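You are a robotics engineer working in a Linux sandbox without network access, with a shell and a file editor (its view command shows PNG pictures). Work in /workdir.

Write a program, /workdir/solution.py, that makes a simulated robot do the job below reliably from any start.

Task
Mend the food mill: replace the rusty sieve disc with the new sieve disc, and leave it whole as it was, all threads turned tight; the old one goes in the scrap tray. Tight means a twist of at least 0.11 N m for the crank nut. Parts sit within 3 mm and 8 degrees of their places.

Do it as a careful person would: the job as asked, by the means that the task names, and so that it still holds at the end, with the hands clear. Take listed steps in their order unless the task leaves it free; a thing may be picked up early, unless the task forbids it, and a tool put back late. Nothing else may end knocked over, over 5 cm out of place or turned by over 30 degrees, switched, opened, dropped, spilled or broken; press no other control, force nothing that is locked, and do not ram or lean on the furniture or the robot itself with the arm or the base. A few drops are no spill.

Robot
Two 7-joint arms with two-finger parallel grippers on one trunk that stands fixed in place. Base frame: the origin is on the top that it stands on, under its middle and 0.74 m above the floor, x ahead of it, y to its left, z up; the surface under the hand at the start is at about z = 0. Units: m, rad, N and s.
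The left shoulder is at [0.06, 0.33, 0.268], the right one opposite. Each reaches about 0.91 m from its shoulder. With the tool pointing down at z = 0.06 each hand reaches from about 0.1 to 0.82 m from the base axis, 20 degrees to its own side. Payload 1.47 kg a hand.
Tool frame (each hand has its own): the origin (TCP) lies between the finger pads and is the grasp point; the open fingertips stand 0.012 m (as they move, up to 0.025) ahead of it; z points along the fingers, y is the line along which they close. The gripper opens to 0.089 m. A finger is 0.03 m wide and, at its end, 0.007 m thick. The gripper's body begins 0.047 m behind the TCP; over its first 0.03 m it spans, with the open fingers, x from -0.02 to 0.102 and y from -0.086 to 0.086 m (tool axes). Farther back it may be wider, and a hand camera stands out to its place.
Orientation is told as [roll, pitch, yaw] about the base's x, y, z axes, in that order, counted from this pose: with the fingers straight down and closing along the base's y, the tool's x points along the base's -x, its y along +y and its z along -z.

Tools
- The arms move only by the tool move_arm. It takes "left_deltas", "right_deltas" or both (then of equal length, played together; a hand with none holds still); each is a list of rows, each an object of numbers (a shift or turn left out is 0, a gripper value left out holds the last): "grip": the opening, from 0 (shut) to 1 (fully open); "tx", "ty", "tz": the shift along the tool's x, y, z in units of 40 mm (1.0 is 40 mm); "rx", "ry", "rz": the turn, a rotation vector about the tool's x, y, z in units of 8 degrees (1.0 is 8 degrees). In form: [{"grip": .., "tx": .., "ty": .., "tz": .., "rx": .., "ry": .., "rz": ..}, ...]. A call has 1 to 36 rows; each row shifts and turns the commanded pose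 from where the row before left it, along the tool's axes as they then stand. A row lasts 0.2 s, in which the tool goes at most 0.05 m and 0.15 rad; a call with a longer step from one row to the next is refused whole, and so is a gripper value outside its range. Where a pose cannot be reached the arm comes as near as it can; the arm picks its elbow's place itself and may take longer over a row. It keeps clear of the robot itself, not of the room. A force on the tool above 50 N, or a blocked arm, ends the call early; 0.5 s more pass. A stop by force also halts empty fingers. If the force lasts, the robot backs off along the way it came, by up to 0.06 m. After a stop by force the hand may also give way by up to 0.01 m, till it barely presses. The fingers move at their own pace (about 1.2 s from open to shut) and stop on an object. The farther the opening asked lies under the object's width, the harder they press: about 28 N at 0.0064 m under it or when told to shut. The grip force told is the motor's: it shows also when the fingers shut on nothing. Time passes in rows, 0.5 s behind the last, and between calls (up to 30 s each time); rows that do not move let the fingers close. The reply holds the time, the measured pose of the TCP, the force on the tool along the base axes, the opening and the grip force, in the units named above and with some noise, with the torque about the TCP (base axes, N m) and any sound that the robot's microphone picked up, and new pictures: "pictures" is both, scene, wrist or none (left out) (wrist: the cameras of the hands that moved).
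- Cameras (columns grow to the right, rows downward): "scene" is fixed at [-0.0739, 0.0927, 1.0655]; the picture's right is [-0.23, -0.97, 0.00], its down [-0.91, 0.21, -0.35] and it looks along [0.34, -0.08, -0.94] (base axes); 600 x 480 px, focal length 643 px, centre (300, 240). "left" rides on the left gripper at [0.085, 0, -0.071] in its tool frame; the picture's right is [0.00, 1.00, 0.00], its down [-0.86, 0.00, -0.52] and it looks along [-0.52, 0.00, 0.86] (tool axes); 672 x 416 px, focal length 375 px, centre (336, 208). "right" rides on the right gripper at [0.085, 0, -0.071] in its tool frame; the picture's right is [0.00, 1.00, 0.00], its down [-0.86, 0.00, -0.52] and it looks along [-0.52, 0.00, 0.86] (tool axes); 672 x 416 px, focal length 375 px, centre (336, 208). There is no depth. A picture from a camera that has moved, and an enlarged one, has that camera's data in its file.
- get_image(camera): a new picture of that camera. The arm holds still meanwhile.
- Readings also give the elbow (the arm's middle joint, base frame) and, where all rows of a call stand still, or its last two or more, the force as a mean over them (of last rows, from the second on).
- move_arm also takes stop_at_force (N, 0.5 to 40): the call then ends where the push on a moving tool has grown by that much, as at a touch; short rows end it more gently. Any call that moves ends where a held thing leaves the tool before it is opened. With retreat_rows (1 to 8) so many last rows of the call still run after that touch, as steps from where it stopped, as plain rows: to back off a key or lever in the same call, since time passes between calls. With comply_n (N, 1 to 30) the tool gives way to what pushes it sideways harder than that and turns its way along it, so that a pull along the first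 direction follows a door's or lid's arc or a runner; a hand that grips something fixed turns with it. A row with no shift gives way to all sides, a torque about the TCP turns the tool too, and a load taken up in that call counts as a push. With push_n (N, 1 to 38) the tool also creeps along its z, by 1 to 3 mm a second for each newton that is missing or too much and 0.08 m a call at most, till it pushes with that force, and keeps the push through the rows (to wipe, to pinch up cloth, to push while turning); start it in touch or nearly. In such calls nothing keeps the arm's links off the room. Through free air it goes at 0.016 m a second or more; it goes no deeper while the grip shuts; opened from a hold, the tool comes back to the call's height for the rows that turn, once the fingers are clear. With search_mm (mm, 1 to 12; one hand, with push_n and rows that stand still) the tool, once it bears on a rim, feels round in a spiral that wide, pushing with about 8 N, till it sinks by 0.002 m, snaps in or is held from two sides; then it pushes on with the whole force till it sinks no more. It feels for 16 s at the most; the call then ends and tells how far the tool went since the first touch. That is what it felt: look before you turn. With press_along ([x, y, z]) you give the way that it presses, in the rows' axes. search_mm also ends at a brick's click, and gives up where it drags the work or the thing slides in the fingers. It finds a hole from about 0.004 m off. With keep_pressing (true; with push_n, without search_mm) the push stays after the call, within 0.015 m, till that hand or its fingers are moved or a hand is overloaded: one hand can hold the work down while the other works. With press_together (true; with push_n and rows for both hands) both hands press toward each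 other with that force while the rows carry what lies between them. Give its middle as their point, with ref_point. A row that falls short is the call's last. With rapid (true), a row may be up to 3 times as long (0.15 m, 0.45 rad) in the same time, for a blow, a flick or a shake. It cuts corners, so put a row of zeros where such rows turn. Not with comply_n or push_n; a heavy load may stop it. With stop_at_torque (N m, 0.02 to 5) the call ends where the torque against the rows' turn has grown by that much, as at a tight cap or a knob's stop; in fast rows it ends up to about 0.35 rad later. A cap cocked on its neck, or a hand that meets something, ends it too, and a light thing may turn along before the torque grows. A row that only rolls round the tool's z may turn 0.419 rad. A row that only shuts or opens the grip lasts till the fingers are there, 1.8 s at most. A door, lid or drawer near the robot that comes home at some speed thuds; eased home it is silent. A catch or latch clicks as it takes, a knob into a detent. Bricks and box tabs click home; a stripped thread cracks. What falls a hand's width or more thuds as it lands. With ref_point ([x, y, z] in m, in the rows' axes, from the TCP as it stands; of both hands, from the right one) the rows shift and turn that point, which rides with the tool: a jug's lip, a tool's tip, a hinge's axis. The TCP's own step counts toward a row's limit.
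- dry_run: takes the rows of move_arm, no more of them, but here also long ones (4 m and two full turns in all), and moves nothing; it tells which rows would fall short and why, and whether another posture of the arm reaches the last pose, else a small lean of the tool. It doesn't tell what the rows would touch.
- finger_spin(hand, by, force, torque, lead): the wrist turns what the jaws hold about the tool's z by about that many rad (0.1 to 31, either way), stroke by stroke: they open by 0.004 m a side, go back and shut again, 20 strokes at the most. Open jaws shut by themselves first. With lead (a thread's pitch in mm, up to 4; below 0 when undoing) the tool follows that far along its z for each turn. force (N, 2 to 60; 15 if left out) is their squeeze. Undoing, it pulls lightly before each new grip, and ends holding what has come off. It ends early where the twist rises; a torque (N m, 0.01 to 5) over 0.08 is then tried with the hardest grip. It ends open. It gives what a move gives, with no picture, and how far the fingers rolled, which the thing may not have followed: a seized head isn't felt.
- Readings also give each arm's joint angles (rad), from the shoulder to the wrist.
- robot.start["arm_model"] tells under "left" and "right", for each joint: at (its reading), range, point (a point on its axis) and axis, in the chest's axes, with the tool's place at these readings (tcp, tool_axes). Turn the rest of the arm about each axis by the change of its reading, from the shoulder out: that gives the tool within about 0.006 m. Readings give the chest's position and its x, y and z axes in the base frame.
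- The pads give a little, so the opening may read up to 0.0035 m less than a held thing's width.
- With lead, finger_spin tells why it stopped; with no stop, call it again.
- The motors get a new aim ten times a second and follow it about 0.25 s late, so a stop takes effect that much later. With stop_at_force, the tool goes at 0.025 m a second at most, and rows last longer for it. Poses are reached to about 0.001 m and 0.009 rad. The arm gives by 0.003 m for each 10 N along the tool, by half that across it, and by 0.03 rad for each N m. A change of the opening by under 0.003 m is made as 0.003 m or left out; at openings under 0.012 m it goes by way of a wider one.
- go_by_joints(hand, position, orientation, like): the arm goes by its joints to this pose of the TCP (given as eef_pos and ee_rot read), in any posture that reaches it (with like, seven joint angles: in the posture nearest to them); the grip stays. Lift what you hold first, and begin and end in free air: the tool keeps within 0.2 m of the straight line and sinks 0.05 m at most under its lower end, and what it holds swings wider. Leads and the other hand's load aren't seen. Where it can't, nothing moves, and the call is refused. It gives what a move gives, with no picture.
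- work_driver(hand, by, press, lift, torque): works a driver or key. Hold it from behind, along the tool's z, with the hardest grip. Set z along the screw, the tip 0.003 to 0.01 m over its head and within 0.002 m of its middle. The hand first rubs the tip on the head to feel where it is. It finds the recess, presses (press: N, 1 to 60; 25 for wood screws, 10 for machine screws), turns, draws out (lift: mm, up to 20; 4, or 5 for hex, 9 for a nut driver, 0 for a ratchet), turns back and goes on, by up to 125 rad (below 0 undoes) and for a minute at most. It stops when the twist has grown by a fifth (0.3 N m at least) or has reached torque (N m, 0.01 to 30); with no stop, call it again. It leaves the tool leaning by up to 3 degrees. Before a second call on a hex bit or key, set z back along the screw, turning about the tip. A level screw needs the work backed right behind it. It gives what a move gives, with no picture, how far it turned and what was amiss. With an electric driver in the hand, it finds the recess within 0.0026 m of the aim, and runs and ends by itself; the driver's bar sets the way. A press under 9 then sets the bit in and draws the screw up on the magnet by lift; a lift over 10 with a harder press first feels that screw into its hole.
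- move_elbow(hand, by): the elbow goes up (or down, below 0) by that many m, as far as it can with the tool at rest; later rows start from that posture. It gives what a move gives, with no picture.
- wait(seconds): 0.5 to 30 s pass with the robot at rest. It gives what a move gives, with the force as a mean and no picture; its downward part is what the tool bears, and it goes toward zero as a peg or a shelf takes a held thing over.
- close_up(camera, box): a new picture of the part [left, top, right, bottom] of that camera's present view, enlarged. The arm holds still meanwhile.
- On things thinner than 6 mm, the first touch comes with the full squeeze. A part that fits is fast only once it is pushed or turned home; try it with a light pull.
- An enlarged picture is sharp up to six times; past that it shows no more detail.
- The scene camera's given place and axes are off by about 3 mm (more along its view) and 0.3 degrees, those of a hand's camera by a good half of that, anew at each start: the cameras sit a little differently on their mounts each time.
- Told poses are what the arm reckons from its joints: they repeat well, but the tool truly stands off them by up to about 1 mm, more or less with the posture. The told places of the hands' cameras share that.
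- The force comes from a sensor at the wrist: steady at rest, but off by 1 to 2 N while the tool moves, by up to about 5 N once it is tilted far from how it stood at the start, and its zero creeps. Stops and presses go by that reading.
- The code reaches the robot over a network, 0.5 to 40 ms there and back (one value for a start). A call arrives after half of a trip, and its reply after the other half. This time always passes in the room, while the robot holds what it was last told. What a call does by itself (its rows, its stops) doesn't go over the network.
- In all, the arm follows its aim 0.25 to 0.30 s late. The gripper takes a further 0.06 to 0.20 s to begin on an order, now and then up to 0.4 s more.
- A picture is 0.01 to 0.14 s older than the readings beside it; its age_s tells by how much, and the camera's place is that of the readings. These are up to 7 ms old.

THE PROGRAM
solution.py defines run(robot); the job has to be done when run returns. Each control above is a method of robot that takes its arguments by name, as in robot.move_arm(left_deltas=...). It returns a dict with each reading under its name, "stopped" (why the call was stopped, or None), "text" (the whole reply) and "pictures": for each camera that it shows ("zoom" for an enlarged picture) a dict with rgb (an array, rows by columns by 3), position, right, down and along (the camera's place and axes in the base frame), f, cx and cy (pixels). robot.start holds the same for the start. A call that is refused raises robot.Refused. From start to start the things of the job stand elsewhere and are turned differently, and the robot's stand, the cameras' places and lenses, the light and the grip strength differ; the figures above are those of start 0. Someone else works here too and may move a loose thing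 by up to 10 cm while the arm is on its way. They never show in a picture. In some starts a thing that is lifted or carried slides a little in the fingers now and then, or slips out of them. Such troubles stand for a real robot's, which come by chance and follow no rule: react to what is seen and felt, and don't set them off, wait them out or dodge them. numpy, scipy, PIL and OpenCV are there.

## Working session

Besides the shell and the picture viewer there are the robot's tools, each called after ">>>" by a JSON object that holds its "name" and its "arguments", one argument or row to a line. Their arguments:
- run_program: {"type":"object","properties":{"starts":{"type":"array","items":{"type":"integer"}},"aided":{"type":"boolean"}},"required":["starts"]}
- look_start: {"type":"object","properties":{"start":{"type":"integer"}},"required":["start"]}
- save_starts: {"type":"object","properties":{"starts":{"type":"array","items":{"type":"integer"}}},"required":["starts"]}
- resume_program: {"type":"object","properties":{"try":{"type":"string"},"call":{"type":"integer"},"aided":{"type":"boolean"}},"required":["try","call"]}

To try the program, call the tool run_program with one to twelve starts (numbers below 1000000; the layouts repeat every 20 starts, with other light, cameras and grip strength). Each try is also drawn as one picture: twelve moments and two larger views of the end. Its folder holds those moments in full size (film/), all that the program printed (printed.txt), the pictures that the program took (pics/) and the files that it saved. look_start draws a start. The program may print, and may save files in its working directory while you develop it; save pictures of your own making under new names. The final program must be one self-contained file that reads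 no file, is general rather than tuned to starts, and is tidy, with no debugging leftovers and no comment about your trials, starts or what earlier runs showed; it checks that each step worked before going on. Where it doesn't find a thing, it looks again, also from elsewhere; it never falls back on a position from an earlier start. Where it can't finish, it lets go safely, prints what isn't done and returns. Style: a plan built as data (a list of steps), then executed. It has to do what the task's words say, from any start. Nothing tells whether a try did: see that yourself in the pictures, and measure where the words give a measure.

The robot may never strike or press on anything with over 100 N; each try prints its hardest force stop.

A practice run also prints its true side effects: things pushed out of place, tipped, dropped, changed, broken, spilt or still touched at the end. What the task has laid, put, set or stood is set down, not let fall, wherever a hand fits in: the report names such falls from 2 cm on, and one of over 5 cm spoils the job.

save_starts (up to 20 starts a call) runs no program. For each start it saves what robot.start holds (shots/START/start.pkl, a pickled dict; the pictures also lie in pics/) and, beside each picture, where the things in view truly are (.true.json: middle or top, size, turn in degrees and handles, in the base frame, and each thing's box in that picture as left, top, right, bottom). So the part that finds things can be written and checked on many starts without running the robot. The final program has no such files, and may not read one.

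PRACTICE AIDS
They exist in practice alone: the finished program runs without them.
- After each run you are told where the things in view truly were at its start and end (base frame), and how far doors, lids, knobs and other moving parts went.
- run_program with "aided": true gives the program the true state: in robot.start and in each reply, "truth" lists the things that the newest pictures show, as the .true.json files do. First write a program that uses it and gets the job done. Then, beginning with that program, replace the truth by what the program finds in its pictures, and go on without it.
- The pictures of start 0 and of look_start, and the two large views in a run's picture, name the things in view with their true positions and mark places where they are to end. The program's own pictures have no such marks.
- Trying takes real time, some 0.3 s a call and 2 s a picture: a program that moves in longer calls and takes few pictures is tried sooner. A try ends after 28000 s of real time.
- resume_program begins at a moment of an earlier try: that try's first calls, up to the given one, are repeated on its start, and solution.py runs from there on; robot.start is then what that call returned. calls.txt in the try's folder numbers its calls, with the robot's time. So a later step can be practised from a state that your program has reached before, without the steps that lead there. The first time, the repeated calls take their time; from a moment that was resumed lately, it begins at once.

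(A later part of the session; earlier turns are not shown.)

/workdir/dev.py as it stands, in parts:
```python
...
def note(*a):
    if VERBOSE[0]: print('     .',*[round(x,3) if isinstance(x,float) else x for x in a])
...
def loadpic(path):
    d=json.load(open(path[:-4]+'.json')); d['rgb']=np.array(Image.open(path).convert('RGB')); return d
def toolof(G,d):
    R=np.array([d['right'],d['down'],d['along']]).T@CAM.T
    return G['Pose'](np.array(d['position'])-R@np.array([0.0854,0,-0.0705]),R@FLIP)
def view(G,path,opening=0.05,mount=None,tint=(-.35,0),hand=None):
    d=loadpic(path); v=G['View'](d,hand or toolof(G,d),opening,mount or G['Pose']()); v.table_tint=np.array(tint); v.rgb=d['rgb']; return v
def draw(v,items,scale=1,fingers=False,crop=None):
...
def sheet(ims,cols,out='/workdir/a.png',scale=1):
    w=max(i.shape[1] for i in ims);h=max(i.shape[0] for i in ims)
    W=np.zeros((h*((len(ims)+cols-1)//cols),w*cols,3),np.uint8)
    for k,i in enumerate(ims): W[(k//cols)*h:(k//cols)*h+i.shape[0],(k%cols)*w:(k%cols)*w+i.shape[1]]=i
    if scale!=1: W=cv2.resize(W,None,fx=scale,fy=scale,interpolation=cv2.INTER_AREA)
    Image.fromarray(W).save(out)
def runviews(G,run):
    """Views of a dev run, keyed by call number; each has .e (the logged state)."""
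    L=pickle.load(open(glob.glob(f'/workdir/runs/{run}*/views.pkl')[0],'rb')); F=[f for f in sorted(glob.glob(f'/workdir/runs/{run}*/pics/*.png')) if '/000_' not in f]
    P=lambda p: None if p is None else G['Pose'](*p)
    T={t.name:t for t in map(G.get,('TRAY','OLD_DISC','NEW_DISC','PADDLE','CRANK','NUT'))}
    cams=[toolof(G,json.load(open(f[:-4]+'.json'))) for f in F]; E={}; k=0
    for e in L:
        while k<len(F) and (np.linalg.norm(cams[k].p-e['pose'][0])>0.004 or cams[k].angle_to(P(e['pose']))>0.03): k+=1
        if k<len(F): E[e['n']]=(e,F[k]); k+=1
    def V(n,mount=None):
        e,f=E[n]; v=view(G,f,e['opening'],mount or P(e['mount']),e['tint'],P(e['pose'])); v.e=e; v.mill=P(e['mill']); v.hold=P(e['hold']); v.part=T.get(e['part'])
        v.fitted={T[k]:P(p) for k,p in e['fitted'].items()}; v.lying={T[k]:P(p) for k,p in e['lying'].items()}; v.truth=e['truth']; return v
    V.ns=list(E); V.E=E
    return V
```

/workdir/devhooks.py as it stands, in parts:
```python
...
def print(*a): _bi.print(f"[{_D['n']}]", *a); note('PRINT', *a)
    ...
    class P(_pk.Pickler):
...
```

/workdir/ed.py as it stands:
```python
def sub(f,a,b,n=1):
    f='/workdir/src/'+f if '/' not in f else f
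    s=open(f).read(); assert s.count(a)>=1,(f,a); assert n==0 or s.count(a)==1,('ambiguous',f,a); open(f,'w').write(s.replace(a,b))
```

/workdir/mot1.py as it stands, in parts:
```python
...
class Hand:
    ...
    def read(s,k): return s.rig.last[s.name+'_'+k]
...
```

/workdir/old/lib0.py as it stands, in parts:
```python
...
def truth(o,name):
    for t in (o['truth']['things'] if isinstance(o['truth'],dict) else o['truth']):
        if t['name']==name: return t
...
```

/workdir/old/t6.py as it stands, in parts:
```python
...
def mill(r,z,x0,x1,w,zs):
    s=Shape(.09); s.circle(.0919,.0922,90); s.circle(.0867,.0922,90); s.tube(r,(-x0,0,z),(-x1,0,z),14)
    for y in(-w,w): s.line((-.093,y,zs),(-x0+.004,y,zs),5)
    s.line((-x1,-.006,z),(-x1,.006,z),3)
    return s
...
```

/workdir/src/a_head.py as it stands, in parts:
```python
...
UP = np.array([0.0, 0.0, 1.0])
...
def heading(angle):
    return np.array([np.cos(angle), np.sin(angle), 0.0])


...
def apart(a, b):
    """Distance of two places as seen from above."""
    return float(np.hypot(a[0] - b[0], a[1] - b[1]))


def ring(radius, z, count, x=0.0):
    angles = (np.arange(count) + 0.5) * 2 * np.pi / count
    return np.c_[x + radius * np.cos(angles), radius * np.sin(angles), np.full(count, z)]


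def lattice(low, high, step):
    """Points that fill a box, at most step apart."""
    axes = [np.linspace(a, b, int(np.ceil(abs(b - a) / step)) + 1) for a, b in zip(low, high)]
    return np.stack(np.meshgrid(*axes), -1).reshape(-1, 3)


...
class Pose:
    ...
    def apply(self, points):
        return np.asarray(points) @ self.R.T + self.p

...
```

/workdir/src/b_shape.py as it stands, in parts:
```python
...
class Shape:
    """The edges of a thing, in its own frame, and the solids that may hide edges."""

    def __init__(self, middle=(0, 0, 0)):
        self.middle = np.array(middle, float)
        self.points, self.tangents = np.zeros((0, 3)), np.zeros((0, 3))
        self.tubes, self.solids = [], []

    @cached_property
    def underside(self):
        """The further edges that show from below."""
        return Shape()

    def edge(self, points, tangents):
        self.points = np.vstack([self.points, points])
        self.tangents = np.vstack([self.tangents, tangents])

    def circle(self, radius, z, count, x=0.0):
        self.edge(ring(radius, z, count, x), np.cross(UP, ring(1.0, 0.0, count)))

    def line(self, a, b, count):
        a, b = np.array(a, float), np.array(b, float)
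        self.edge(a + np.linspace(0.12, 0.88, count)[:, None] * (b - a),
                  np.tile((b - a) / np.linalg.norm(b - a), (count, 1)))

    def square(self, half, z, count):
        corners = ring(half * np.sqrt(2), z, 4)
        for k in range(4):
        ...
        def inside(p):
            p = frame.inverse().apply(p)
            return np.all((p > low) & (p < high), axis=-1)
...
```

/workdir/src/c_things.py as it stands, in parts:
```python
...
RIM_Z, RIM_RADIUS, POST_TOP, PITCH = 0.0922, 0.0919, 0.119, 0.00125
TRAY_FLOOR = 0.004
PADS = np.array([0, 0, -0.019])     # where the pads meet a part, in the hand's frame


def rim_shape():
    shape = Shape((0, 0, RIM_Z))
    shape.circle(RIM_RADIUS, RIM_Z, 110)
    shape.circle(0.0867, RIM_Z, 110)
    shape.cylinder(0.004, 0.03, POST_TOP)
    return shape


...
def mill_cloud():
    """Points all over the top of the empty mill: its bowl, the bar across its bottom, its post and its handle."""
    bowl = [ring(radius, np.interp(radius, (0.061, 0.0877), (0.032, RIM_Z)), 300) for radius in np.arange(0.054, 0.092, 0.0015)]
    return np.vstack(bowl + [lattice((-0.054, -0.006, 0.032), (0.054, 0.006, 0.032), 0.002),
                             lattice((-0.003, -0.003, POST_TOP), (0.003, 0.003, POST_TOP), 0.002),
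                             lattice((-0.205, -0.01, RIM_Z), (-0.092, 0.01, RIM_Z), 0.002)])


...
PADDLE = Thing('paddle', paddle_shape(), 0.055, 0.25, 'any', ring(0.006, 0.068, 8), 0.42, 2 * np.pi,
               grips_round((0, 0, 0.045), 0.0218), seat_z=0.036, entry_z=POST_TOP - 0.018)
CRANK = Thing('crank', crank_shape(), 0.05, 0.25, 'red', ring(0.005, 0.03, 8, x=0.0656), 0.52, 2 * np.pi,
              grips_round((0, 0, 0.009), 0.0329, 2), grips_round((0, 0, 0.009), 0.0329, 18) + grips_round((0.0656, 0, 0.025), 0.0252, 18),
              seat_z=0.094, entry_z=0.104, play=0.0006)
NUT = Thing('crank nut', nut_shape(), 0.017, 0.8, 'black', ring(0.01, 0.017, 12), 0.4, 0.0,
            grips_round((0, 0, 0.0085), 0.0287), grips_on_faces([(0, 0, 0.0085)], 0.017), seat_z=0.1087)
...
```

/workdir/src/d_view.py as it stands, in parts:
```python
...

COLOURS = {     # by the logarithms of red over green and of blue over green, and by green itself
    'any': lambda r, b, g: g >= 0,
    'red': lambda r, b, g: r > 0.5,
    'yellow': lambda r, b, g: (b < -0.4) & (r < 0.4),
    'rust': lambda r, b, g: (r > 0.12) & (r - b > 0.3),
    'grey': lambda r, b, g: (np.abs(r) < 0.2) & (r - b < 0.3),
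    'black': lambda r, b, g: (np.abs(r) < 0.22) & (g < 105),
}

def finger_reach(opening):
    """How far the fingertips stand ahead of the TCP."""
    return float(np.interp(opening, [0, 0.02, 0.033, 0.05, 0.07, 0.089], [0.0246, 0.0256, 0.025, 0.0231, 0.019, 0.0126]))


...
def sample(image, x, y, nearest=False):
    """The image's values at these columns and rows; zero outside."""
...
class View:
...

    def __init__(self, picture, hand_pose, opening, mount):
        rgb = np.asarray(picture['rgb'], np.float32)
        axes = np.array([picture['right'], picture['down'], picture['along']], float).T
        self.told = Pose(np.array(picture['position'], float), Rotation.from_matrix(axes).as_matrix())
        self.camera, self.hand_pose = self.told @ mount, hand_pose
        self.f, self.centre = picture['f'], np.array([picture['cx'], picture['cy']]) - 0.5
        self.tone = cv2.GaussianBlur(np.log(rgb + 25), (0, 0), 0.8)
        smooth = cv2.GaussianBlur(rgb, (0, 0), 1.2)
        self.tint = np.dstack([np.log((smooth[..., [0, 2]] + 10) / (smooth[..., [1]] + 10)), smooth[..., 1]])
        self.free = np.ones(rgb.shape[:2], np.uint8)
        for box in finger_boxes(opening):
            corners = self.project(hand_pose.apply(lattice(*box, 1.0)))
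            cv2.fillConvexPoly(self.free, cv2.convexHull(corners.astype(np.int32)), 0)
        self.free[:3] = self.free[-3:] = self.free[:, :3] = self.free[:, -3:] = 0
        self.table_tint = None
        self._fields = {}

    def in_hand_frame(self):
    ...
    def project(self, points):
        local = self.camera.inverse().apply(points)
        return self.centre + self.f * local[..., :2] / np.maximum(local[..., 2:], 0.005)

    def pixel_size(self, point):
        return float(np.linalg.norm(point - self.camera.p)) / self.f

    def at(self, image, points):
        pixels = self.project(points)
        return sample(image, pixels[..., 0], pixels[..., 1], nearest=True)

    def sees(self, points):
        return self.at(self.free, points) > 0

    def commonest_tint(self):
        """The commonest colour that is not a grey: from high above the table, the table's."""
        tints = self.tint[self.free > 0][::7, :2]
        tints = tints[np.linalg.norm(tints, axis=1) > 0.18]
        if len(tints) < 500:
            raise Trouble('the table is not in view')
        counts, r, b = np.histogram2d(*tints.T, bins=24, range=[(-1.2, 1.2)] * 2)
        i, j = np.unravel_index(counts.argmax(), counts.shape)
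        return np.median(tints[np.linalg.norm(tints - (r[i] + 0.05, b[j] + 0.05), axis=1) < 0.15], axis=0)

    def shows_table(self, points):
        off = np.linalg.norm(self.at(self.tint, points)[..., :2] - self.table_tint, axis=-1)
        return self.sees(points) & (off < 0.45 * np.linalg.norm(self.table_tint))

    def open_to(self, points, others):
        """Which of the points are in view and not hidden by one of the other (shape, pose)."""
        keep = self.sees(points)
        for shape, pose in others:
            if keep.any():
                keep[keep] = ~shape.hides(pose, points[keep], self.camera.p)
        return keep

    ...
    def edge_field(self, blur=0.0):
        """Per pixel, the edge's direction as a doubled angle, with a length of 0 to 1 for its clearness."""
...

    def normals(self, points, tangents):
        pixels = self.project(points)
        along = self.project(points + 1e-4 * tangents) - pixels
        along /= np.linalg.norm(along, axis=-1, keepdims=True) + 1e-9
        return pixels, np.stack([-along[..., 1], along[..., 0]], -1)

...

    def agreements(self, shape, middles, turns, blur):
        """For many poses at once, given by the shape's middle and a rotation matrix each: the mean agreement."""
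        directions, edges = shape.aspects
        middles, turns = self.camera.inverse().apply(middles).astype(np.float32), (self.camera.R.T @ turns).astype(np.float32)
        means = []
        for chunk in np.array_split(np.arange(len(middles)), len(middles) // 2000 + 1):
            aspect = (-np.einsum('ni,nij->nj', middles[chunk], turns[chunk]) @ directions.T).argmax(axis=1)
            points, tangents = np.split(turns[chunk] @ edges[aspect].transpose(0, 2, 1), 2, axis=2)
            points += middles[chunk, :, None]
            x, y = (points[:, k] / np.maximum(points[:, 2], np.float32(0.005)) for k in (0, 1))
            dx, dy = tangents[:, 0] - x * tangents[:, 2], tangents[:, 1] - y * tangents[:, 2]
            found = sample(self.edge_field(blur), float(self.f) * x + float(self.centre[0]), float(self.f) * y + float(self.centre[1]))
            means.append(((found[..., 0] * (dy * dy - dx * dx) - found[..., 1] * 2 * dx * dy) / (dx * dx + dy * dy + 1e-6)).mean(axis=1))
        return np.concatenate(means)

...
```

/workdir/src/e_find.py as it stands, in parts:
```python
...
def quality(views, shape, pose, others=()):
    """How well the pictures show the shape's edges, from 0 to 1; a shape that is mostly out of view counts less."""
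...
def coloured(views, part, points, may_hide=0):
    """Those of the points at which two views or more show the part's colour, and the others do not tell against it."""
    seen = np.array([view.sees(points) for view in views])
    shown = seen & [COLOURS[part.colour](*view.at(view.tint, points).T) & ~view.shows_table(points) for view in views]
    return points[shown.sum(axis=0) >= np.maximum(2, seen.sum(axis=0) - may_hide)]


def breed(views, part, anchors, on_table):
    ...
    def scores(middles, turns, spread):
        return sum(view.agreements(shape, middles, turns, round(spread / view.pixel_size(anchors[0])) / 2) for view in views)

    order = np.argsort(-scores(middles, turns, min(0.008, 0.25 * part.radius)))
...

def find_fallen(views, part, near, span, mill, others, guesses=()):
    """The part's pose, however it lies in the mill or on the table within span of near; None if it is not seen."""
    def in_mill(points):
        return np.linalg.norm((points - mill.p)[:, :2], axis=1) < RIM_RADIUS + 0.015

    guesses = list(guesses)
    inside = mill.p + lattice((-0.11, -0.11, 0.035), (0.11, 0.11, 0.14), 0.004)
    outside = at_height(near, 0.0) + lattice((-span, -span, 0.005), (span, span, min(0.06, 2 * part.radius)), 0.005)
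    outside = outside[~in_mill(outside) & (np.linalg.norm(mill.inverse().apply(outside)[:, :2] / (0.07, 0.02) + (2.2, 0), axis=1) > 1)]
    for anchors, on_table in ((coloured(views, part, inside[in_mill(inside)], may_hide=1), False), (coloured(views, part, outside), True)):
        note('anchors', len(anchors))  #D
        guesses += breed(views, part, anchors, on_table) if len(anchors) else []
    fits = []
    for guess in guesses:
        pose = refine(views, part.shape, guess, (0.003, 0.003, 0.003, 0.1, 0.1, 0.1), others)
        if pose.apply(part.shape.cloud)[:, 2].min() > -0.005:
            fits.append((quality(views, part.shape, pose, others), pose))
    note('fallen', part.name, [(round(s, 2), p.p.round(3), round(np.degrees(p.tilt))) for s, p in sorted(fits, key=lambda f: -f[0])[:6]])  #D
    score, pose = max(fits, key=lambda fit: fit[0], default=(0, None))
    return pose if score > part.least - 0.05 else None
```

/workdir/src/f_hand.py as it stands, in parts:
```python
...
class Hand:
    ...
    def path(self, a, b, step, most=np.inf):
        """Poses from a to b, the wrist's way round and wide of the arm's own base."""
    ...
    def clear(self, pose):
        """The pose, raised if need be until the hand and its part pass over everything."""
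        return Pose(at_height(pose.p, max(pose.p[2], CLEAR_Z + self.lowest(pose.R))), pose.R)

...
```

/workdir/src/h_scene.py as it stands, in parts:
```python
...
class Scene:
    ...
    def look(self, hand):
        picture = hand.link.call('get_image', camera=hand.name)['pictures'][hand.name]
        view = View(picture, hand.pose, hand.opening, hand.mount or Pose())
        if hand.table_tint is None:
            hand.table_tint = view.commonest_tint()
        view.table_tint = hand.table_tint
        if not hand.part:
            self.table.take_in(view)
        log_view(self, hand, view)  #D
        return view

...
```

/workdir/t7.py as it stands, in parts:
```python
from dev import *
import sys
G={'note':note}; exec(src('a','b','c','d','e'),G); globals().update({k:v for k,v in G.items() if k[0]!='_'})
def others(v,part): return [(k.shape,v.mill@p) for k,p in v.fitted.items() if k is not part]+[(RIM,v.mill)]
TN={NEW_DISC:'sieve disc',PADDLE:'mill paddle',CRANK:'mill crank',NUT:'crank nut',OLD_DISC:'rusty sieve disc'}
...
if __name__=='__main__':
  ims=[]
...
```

View /workdir/a.png

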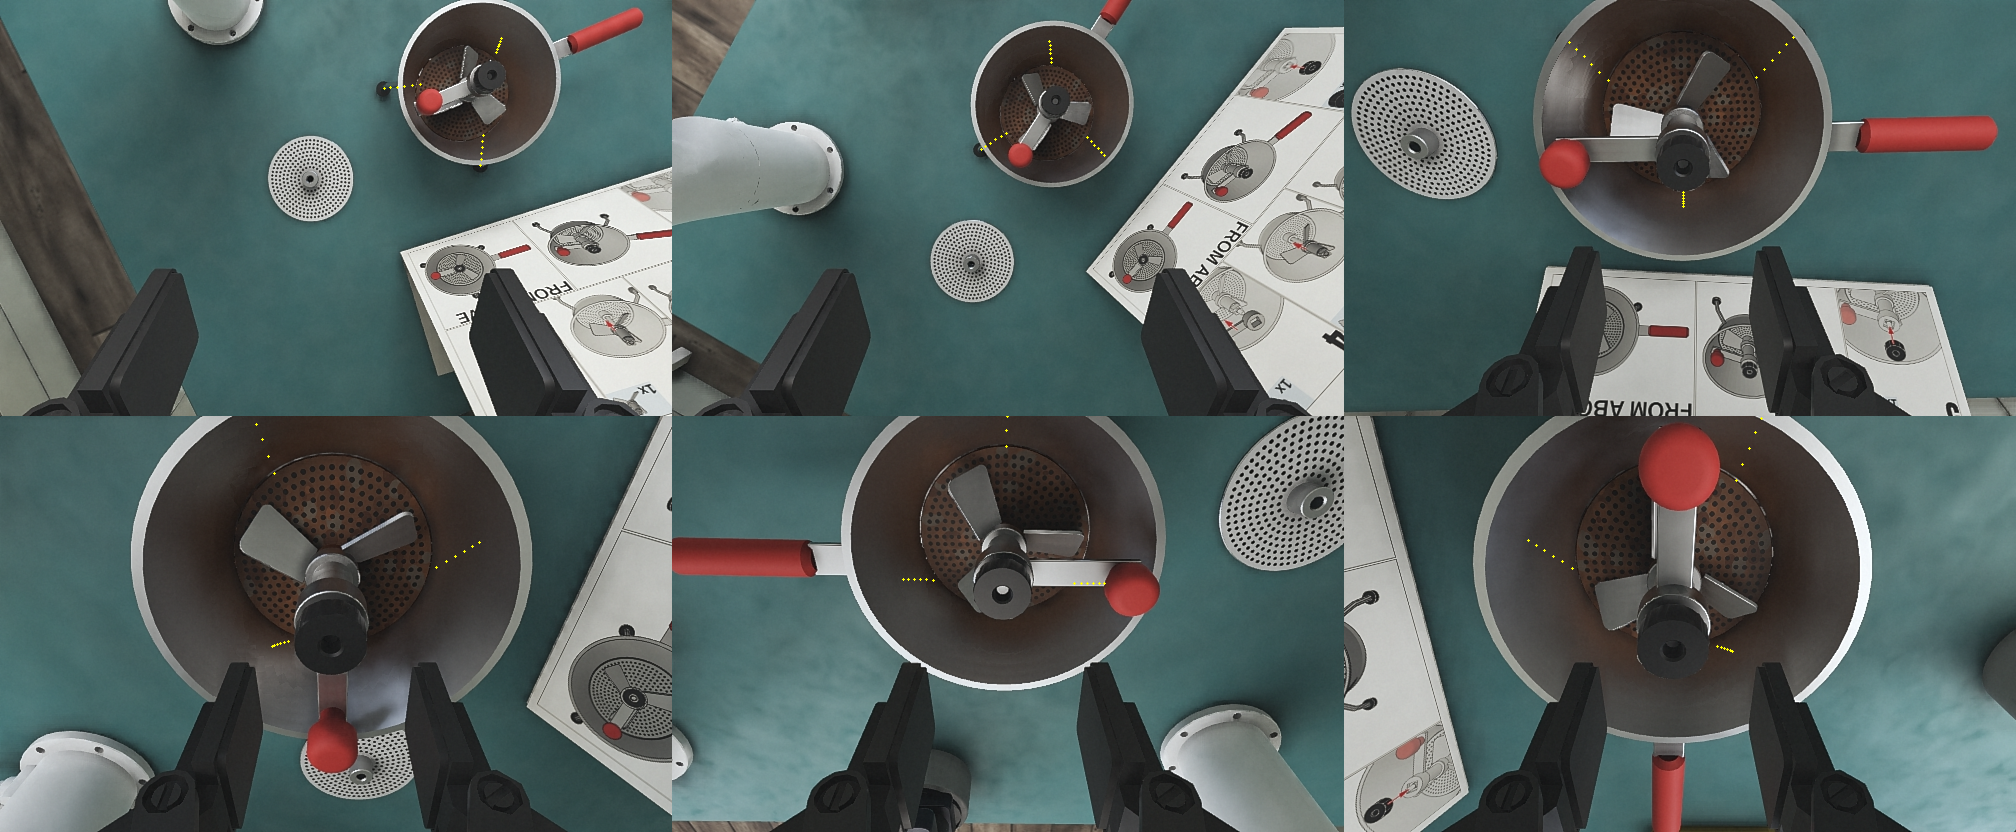

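```bash
cd /workdir && cat > t8.py <<'EOF'
from t7 import *
ims=[]
for run,ns in (('034_start12',(81,119)),('034_start18',(79,81,83,120)),('034_start20',(81,83,92,94)),('034_start21',(85,93))):
    V=runviews(G,run)
    for n in ns:
        v=V(n); t=v.truth['crank nut']; c=np.array(t['centre'])
        k=2*int(0.003/v.pixel_size(c))+1
        m=cv2.medianBlur(v.rgb,k).astype(np.float32)
        tab=np.linalg.norm(v.tint[...,:2]-v.table_tint,axis=-1)<0.45*np.linalg.norm(v.table_tint)
        tv=np.median(m[tab].max(1))
        val=m.max(2)
        px=v.project(c).astype(int); print(run,n,k,'table',tv,v.table_tint.round(2),'nut',m[np.clip(px[1],0,415),px[0]])
        rgb=v.rgb
        v.rgb=cv2.applyColorMap(np.clip(val/tv*255,0,255).astype(np.uint8),cv2.COLORMAP_TURBO)[...,::-1].copy()
        a=draw(v,[],1,crop=(c,(300,260)))
        r=np.log((m[...,0]+10)/(m[...,1]+10))
        v.rgb=cv2.applyColorMap(np.clip((r+0.2)/0.6*255,0,255).astype(np.uint8),cv2.COLORMAP_TURBO)[...,::-1].copy()
        ims.append(np.vstack([a,draw(v,[],1,crop=(c,(300,260)))]))
sheet(ims,6)
EOF
python3 t8.py
```

```text
034_start12 81 9 table 111.0 [-0.33  0.01] nut [58. 57. 55.]
034_start12 119 7 table 103.0 [-0.33  0.01] nut [47. 46. 45.]
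034_start18 79 7 table 110.0 [-0.34 -0.02] nut [42. 41. 39.]
034_start18 81 9 table 121.0 [-0.34 -0.02] nut [48. 46. 44.]
034_start18 83 7 table 122.0 [-0.34 -0.02] nut [37. 35. 35.]
034_start18 120 9 table 134.0 [-0.34 -0.02] nut [54. 51. 49.]
034_start20 81 7 table 84.0 [-0.28 -0.  ] nut [35. 32. 31.]
034_start20 83 7 table 96.0 [-0.28 -0.  ] nut [34. 31. 30.]
034_start20 92 7 table 93.0 [-0.33  0.01] nut [42. 41. 41.]
034_start20 94 11 table 90.0 [-0.33  0.01] nut [46. 44. 44.]
034_start21 85 7 table 113.0 [-0.35  0.01] nut [44. 46. 44.]
034_start21 93 7 table 105.0 [-0.35  0.01] nut [44. 45. 45.]
```

View /workdir/a.png

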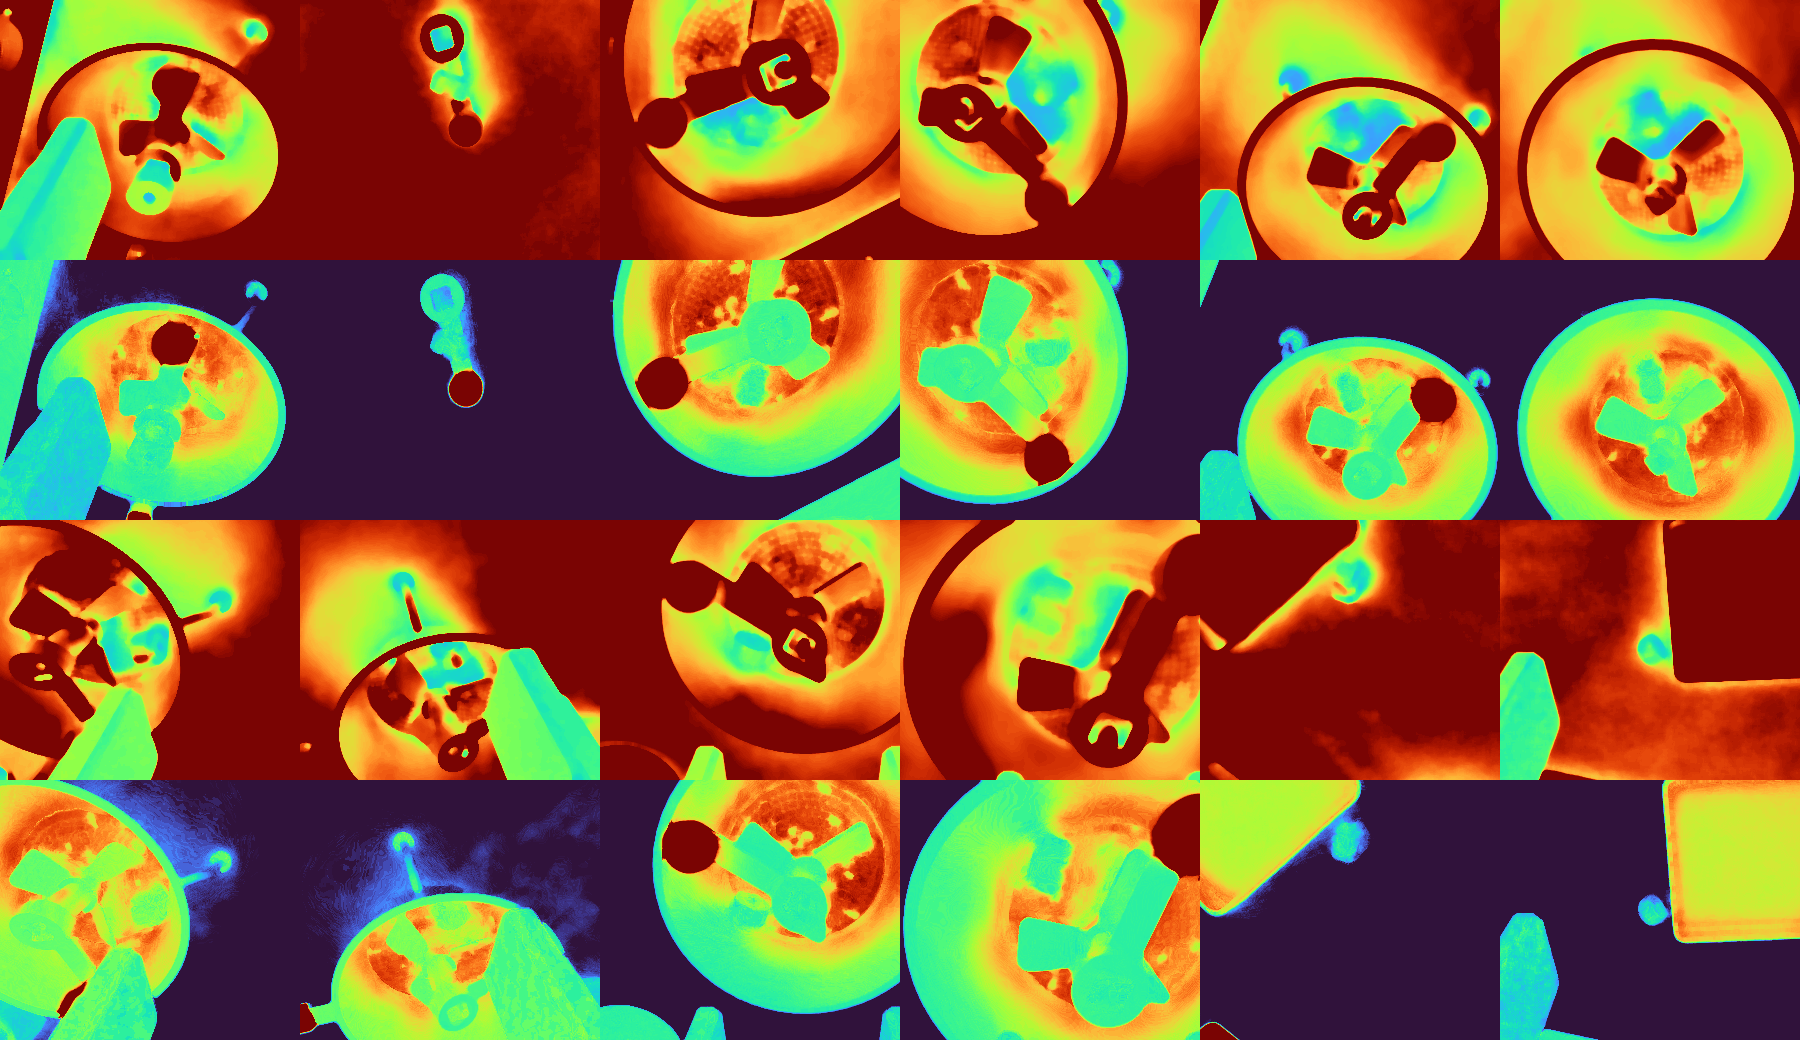

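```bash
cd /workdir && cp -r src old/src_v3 && cat > e2.py <<'EOF'
from ed import sub
# ---- shapes
sub('b_shape.py', '''    @cached_property
    def cloud(self):
        """Points that fill the thing, 3 mm apart."""
        edges = np.vstack([self.points, self.underside.points])
        grid = lattice(edges.min(axis=0) - 0.003, edges.max(axis=0) + 0.003, 0.0015)
        grid = grid[np.any([inside(grid) for inside in self.solids], axis=0)]
        return np.vstack([edges, grid[np.unique(np.floor(grid / 0.003), axis=0, return_index=True)[1]]])
''', '''    @cached_property
    def filling(self):
        """Points inside the thing, 3 mm apart and in no order."""
        edges = np.vstack([self.points, self.underside.points])
        grid = lattice(edges.min(axis=0) - 0.003, edges.max(axis=0) + 0.003, 0.0015)
        grid = grid[np.any([inside(grid) for inside in self.solids], axis=0)]
        return np.random.default_rng(0).permutation(grid[np.unique(np.floor(grid / 0.003), axis=0, return_index=True)[1]])

    @cached_property
    def cloud(self):
        return np.vstack([self.points, self.underside.points, self.filling])
''')
sub('c_things.py', '''def rim_shape():
    shape = Shape((0, 0, RIM_Z))
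''', '''def wall_radius(z):
    return np.interp(z, (0.032, RIM_Z), (0.061, 0.0877))


def rim_shape():
    shape = Shape((0, 0, RIM_Z))
    shape.solids.append(lambda p: (np.abs(np.hypot(p[..., 0], p[..., 1]) - wall_radius(p[..., 2]) - 0.002) < 0.002)
                        & (np.abs(p[..., 2] - 0.06) < 0.031))
''')
sub('c_things.py', '''    bowl = [ring(radius, np.interp(radius, (0.061, 0.0877), (0.032, RIM_Z)), 300) for radius in np.arange(0.054, 0.092, 0.0015)]
    return np.vstack(bowl + [lattice((-0.054, -0.006, 0.032), (0.054, 0.006, 0.032), 0.002),
                             lattice((-0.003, -0.003, POST_TOP), (0.003, 0.003, POST_TOP), 0.002),
''', '''    bowl = [ring(radius, np.interp(radius, (0.061, 0.0877), (0.032, RIM_Z)), 300) for radius in np.arange(0.054, 0.092, 0.0015)]
    feet = [foot + lattice((-0.008, -0.008, 0), (0.008, 0.008, 0), 0.002) for foot in MILL_FEET]
    return np.vstack(bowl + feet + [lattice((-0.054, -0.006, 0.032), (0.054, 0.006, 0.032), 0.002),
                             lattice((-0.005, -0.005, POST_TOP), (0.005, 0.005, POST_TOP), 0.002),
''')
sub('c_things.py', '''TRAY_FLOOR = 0.004
''', '''MILL_FEET = [0.099 * heading(angle) + 0.008 * UP for angle in np.radians([90, 210, 330])]
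TRAY_FLOOR = 0.004
''')
# ---- views
sub('d_view.py', '''# by the logarithms of red over green and of blue over green, and by green itself''', '''# by the logarithms of red over green, of blue over green, and of green over the table's''')
sub('d_view.py', '''(np.abs(r) < 0.22) & (g < 105),''', '''(np.abs(r) < 0.22) & (g < 0),''')
sub('d_view.py', '''    'any': lambda r, b, g: g >= 0,''', '''    'any': lambda r, b, g: np.isfinite(g),''')
sub('d_view.py', '''opening, mount):
        rgb''', '''opening, mount, table_tint=None):
        rgb''')
sub('d_view.py', '''        smooth = cv2.GaussianBlur(rgb, (0, 0), 1.2)
        self.tint = np.dstack([np.log((smooth[..., [0, 2]] + 10) / (smooth[..., [1]] + 10)), smooth[..., 1]])
''', '''        red, green, blue = cv2.split(np.log(cv2.GaussianBlur(rgb, (0, 0), 1.2) + 10))
        self.tint = np.dstack([red - green, blue - green, green])
''')
sub('d_view.py', '''        self.table_tint = None
        self._fields = {}
''', '''        self.table_tint = self.commonest_tint() if table_tint is None else table_tint
        self.tint[..., 2] -= self.table_tint[2]
        self.table = np.linalg.norm(self.tint[..., :2] - self.table_tint[:2], axis=-1) < 0.45 * np.linalg.norm(self.table_tint[:2])
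        self._fields = {}
''')
sub('d_view.py', '''        tints = self.tint[self.free > 0][::7, :2]
        tints = tints[np.linalg.norm(tints, axis=1) > 0.18]''', '''        tints = self.tint[self.free > 0][::7]
        tints = tints[np.linalg.norm(tints[:, :2], axis=1) > 0.18]''')
sub('d_view.py', '''np.histogram2d(*tints.T, bins''', '''np.histogram2d(*tints.T[:2], bins''')
sub('d_view.py', '''np.linalg.norm(tints - (r[i] + 0.05''', '''np.linalg.norm(tints[:, :2] - (r[i] + 0.05''')
sub('d_view.py', '''        off = np.linalg.norm(self.at(self.tint, points)[..., :2] - self.table_tint, axis=-1)
        return self.sees(points) & (off < 0.45 * np.linalg.norm(self.table_tint))
''', '''        return self.at(self.free * self.table, points) > 0
''')
sub('d_view.py', '''    def normals(self, points, tangents):''', '''    def doubt(self, part, blur=0.0):
        """Per pixel, from 0 to 1: how unlike this part it looks."""
        if (part, blur) not in self._fields:
            r, b, g = cv2.split(self.tint)
            if blur:
                doubt = cv2.GaussianBlur(self.doubt(part), (0, 0), blur)
            elif part.colour == 'black':
                doubt = np.clip((np.maximum(g, -0.8) + 3.5 * np.abs(r - 0.03) + 0.5) / 0.35, 0, 1)
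            else:
                doubt = self.table | COLOURS['yellow'](r, b, g) & (g > 0.2)
            self._fields[part, blur] = doubt * self.free.astype(np.float32)
        return self._fields[part, blur]

    def normals(self, points, tangents):''')
sub('d_view.py', '''    def agreements(self, shape, middles, turns, blur):
        """For many poses at once, given by the shape's middle and a rotation matrix each: the mean agreement."""
        directions, edges = shape.aspects
''', '''    def likelihoods(self, part, middles, turns, blur):
        """For many poses at once, given by the part's middle and a rotation matrix each: mean agreement less mean doubt."""
        def pixels(x, y):
            return float(self.f) * x + float(self.centre[0]), float(self.f) * y + float(self.centre[1])

        (directions, edges), inner = part.shape.aspects, (part.shape.filling[:20] - part.shape.middle).astype(np.float32)
''')
sub('d_view.py', '''sample(self.edge_field(blur), float(self.f) * x + float(self.centre[0]), float(self.f) * y + float(self.centre[1]))
            means.append(((found[..., 0] * (dy * dy - dx * dx) - found[..., 1] * 2 * dx * dy) / (dx * dx + dy * dy + 1e-6)).mean(axis=1))
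''', '''sample(self.edge_field(blur), *pixels(x, y))
            agreement = (found[..., 0] * (dy * dy - dx * dx) - found[..., 1] * 2 * dx * dy) / (dx * dx + dy * dy + 1e-6)
            points = turns[chunk] @ inner.T + middles[chunk, :, None]
            doubt = sample(self.doubt(part, blur), *pixels(*(points[:, k] / np.maximum(points[:, 2], np.float32(0.005)) for k in (0, 1))))
            means.append(agreement.mean(axis=1) - DOUBT_WEIGHT * doubt.mean(axis=1))
''')
sub('d_view.py', '''

def finger_reach(opening):''', '''DOUBT_WEIGHT = 0.6


def finger_reach(opening):''')
# ---- finding
sub('e_find.py', '''        return sum(view.agreements(shape, middles, turns, round(spread / view.pixel_size(anchors[0])) / 2) for view in views)
''', '''        return sum(np.maximum(-0.1, view.likelihoods(part, middles, turns, round(spread / view.pixel_size(anchors[0])) / 2)) for view in views)
''')
sub('e_find.py', '''    shown = seen & [COLOURS[part.colour](*view.at(view.tint, points).T) & ~view.shows_table(points) for view in views]
''', '''    shown = seen & [COLOURS[part.colour](*view.at(view.tint, points).T) & (view.at(view.doubt(part), points) < 0.6) for view in views]
''')
sub('e_find.py', '''def find_fallen(''', '''def evidence(views, part, pose, others):
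    """Like quality, but the part has to be well in view, and what it covers has to look like it."""
    inner, sums = pose.apply(part.shape.filling[:120]), np.zeros(5)
    for view in views:
        points, tangents = view.edges(part.shape, pose, others)
        doubts = view.at(view.doubt(part), inner[view.open_to(inner, others)])
        sums += (view.agreement(pose.apply(points), tangents @ pose.R.T)[0], len(points),
                 len(view.edges(part.shape, pose, in_view=False)[0]) / len(views), doubts.sum(), len(doubts))
    agreement, shown, whole, doubt, covered = sums
    return agreement / max(shown, 0.5 * min(3, len(views)) * whole, 16) - DOUBT_WEIGHT * doubt / max(covered, 1)


def find_fallen(''')
sub('e_find.py', '''fits.append((quality(views, part.shape, pose, others), pose))
    note('fallen\'''', '''fits.append((evidence(views, part, pose, others), pose))
    note('fallen\'''')
sub('e_find.py', '''    return pose if score > part.least - 0.05 else None''', '''    return pose if score > 0.25 else None''')
sub('h_scene.py', '''hand.mount or Pose())
        if hand.table_tint is None:
            hand.table_tint = view.commonest_tint()
        view.table_tint = hand.table_tint
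''', '''hand.mount or Pose(), hand.table_tint)
        hand.table_tint = view.table_tint
''')
EOF
python3 e2.py && python3 - <<'EOF'
s=open('/workdir/dev.py').read()
s=s.replace("d=loadpic(path); v=G['View'](d,hand or toolof(G,d),opening,mount or G['Pose']()); v.table_tint=np.array(tint); v.rgb=d['rgb']; return v",
 "d=loadpic(path); v=G['View'](d,hand or toolof(G,d),opening,mount or G['Pose'](),tint); v.rgb=d['rgb']; return v").replace("tint=(-.35,0)","tint=None")
s=s.replace("""        e,f=E[n]; v=view(G,f,e['opening'],mount or P(e['mount']),e['tint'],P(e['pose']));""","""        e,f=E[n]
        if e['hand'] not in tints: e0,f0=next(x for x in E.values() if x[0]['hand']==e['hand']); tints[e['hand']]=e['tint'] if len(e['tint'])==3 else view(G,f0,e0['opening']).table_tint
        v=view(G,f,e['opening'],mount or P(e['mount']),tints[e['hand']],P(e['pose']));""").replace("E={}; k=0","E={}; k=0; tints={}")
open('/workdir/dev.py','w').write(s)
EOF
cat > t9.py <<'EOF'
# offline test of find_fallen on every logged search:  t9.py [run-glob ...] [part=word] [max=N]
from t7 import *
import re, multiprocessing as mp
NAME={t.name:t for t in TN}
def cases(runs):
    for r in runs:
        for d in sorted(glob.glob(f'/workdir/runs/{r}*')):
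            if not os.path.exists(d+'/views.pkl'): continue
            for m in re.finditer(r'\[(\d+) \d+s\] fallen ([a-z ]+) \[',open(d+'/log.txt').read()): yield os.path.basename(d),int(m[1]),m[2]
LOG=[]
def one(c):
    run,n,name=c; part=NAME[name]; V=runviews(G,run+'/../'+run) if 0 else runviews(G,run); ns=[k for k in V.ns if k<=n][-3:]; vs=[V(k) for k in ns]
    t=next((v.truth[TN[part]] for v in vs if TN[part] in v.truth),None); LOG.clear(); G['note']=lambda *a:LOG.append(a); t0=time.process_time()
    v=vs[-1]; z=v.hand_pose.p[2]
    pose=find_fallen(vs,part,v.hand_pose.p,z,v.mill,others(v,part),[v.mill@Pose(part.seat_z*UP)])
    off={CRANK:(0.0317,0,0.0168),PADDLE:(0.009,0,0.034),NUT:(0,0,0.0085)}.get(part,(0,0,0.01))
    fits=[a for a in LOG if a[0]=='fallen'][-1][2]
    err=None if pose is None or t is None else np.linalg.norm(pose.apply(off)-t['centre'])*1e3
    txt=f"{run} {n} {name} z{z:.2f} dist {t and round(apart(t['centre'],v.hand_pose.p),2)} true tilt {t and t['tilt']} -> "+('none' if pose is None else f"err {err and round(err,1)} tilt {np.degrees(pose.tilt):.0f}")+f" | {[a[1] for a in LOG if a[0]=='anchors']} {time.process_time()-t0:.0f}s "+' '.join(f"{s}@{tuple(map(float,p))}/{a}" for s,p,a in fits[:3])
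    c=pose.apply(off) if pose is not None else np.array(t['centre'] if t else v.hand_pose.p)
    return txt,np.hstack([draw(u,[(part.shape,pose,others(v,part))],2,crop=(c,(220,220) if part is NUT else (330,330)))[::1] for u in vs])
if __name__=='__main__':
    opt=dict(a.split('=') for a in sys.argv[1:] if '=' in a)
    C=[c for c in cases([a for a in sys.argv[1:] if '=' not in a]) if opt.get('part','') in c[2] and ('n' not in opt or str(c[1]) in opt['n'].split(','))]
    seen={}; C=[c for c in C if seen.setdefault(c[0],[]).append(0) or len(seen[c[0]])<=int(opt.get('max',99))]
    with mp.Pool(int(os.cpu_count())) as p: R=p.map(one,C,1)
    for k,(t,_) in enumerate(R): print(k,t)
    sheet([i for _,i in R],int(opt.get('cols',3)))
EOF
nproc; OMP_NUM_THREADS=1 OPENBLAS_NUM_THREADS=1 python3 t9.py 034 max=5
```

```text
2
0 034_start12 81 crank nut z0.24 dist 0.13 true tilt 0 -> err 0.4 tilt 1 | [1448, 9] 3s 0.62@(0.4, -0.045, 0.117)/1 0.19@(0.4, -0.045, 0.109)/1 -0.01@(0.509, -0.101, 0.01)/69
1 034_start12 87 crank nut z0.24 dist 0.0 true tilt 0 -> err 0.6 tilt 1 | [2514, 11] 4s 0.45@(0.4, -0.045, 0.117)/1 0.44@(0.4, -0.045, 0.117)/2 0.43@(0.401, -0.046, 0.117)/4
2 034_start12 121 crank nut z0.24 dist 0.05 true tilt 90 -> err 1.9 tilt 92 | [71, 182] 5s 0.33@(0.459, -0.321, 0.017)/92 0.22@(0.441, -0.314, 0.02)/91 0.21@(0.443, -0.315, 0.017)/90
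3 034_start12 127 crank nut z0.24 dist 0.19 true tilt 90 -> err 8.4 tilt 44 | [1141, 254] 5s 0.33@(0.457, -0.328, 0.006)/44 0.33@(0.459, -0.329, 0.006)/47 0.32@(0.424, -0.084, 0.046)/78
4 034_start12 147 crank nut z0.24 dist 0.27 true tilt 90 -> err 236.2 tilt 83 | [892, 12] 4s 0.46@(0.424, -0.086, 0.043)/83 0.42@(0.423, -0.089, 0.039)/82 0.41@(0.425, -0.089, 0.049)/84
5 034_start18 83 crank nut z0.24 dist 0.06 true tilt 90 -> err 21.3 tilt 76 | [2853, 6] 3s 0.57@(0.395, -0.006, 0.044)/76 0.54@(0.394, -0.014, 0.048)/76 0.53@(0.393, -0.011, 0.042)/75
6 034_start18 120 crank nut z0.24 dist 0.04 true tilt 90 -> err 18.4 tilt 85 | [2221, 1] 3s 0.38@(0.398, -0.003, 0.044)/85 0.38@(0.397, -0.003, 0.04)/82 0.36@(0.396, -0.009, 0.041)/84
7 034_start20 83 crank nut z0.24 dist 0.14 true tilt 90 -> err 38.9 tilt 49 | [1285, 14] 4s 0.48@(0.204, -0.073, 0.033)/49 0.44@(0.209, -0.072, 0.036)/49 0.43@(0.211, -0.075, 0.04)/49
8 034_start20 89 crank nut z0.24 dist 0.39 true tilt 90 -> none | [0, 8] 1s 0.0@(0.219, -0.04, 0.109)/0 -0.26@(0.35, -0.3, 0.019)/125 -0.35@(0.337, -0.298, 0.022)/107
9 034_start21 87 crank nut z0.24 dist 0.1 true tilt 90 -> err 294.6 tilt 50 | [2480, 97] 5s 0.44@(0.227, -0.094, 0.038)/50 0.42@(0.231, -0.092, 0.043)/50 0.4@(0.234, -0.089, 0.046)/51
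10 034_start21 93 crank nut z0.24 dist 0.12 true tilt 90 -> err 386.3 tilt 138 | [23, 187] 4s 0.52@(-0.001, -0.01, 0.024)/138 0.42@(0.352, 0.164, 0.013)/91 0.34@(0.35, 0.175, 0.0)/20
11 034_start21 121 crank nut z0.24 dist 0.2 true tilt 90 -> err 288.3 tilt 76 | [1216, 316] 4s 0.48@(0.234, -0.088, 0.046)/76 0.47@(0.235, -0.094, 0.045)/76 0.47@(0.233, -0.09, 0.04)/76
12 034_start21 127 crank nut z0.24 dist 0.3 true tilt 90 -> err 295.3 tilt 84 | [1678, 295] 5s 0.47@(0.237, -0.097, 0.05)/84 0.46@(0.237, -0.093, 0.052)/84 0.45@(0.235, -0.087, 0.048)/84
13 034_start21 140 crank nut z0.24 dist 0.28 true tilt 90 -> err 294.2 tilt 83 | [1517, 355] 5s 0.45@(0.235, -0.095, 0.052)/83 0.44@(0.235, -0.092, 0.047)/82 0.44@(0.235, -0.091, 0.055)/83
```

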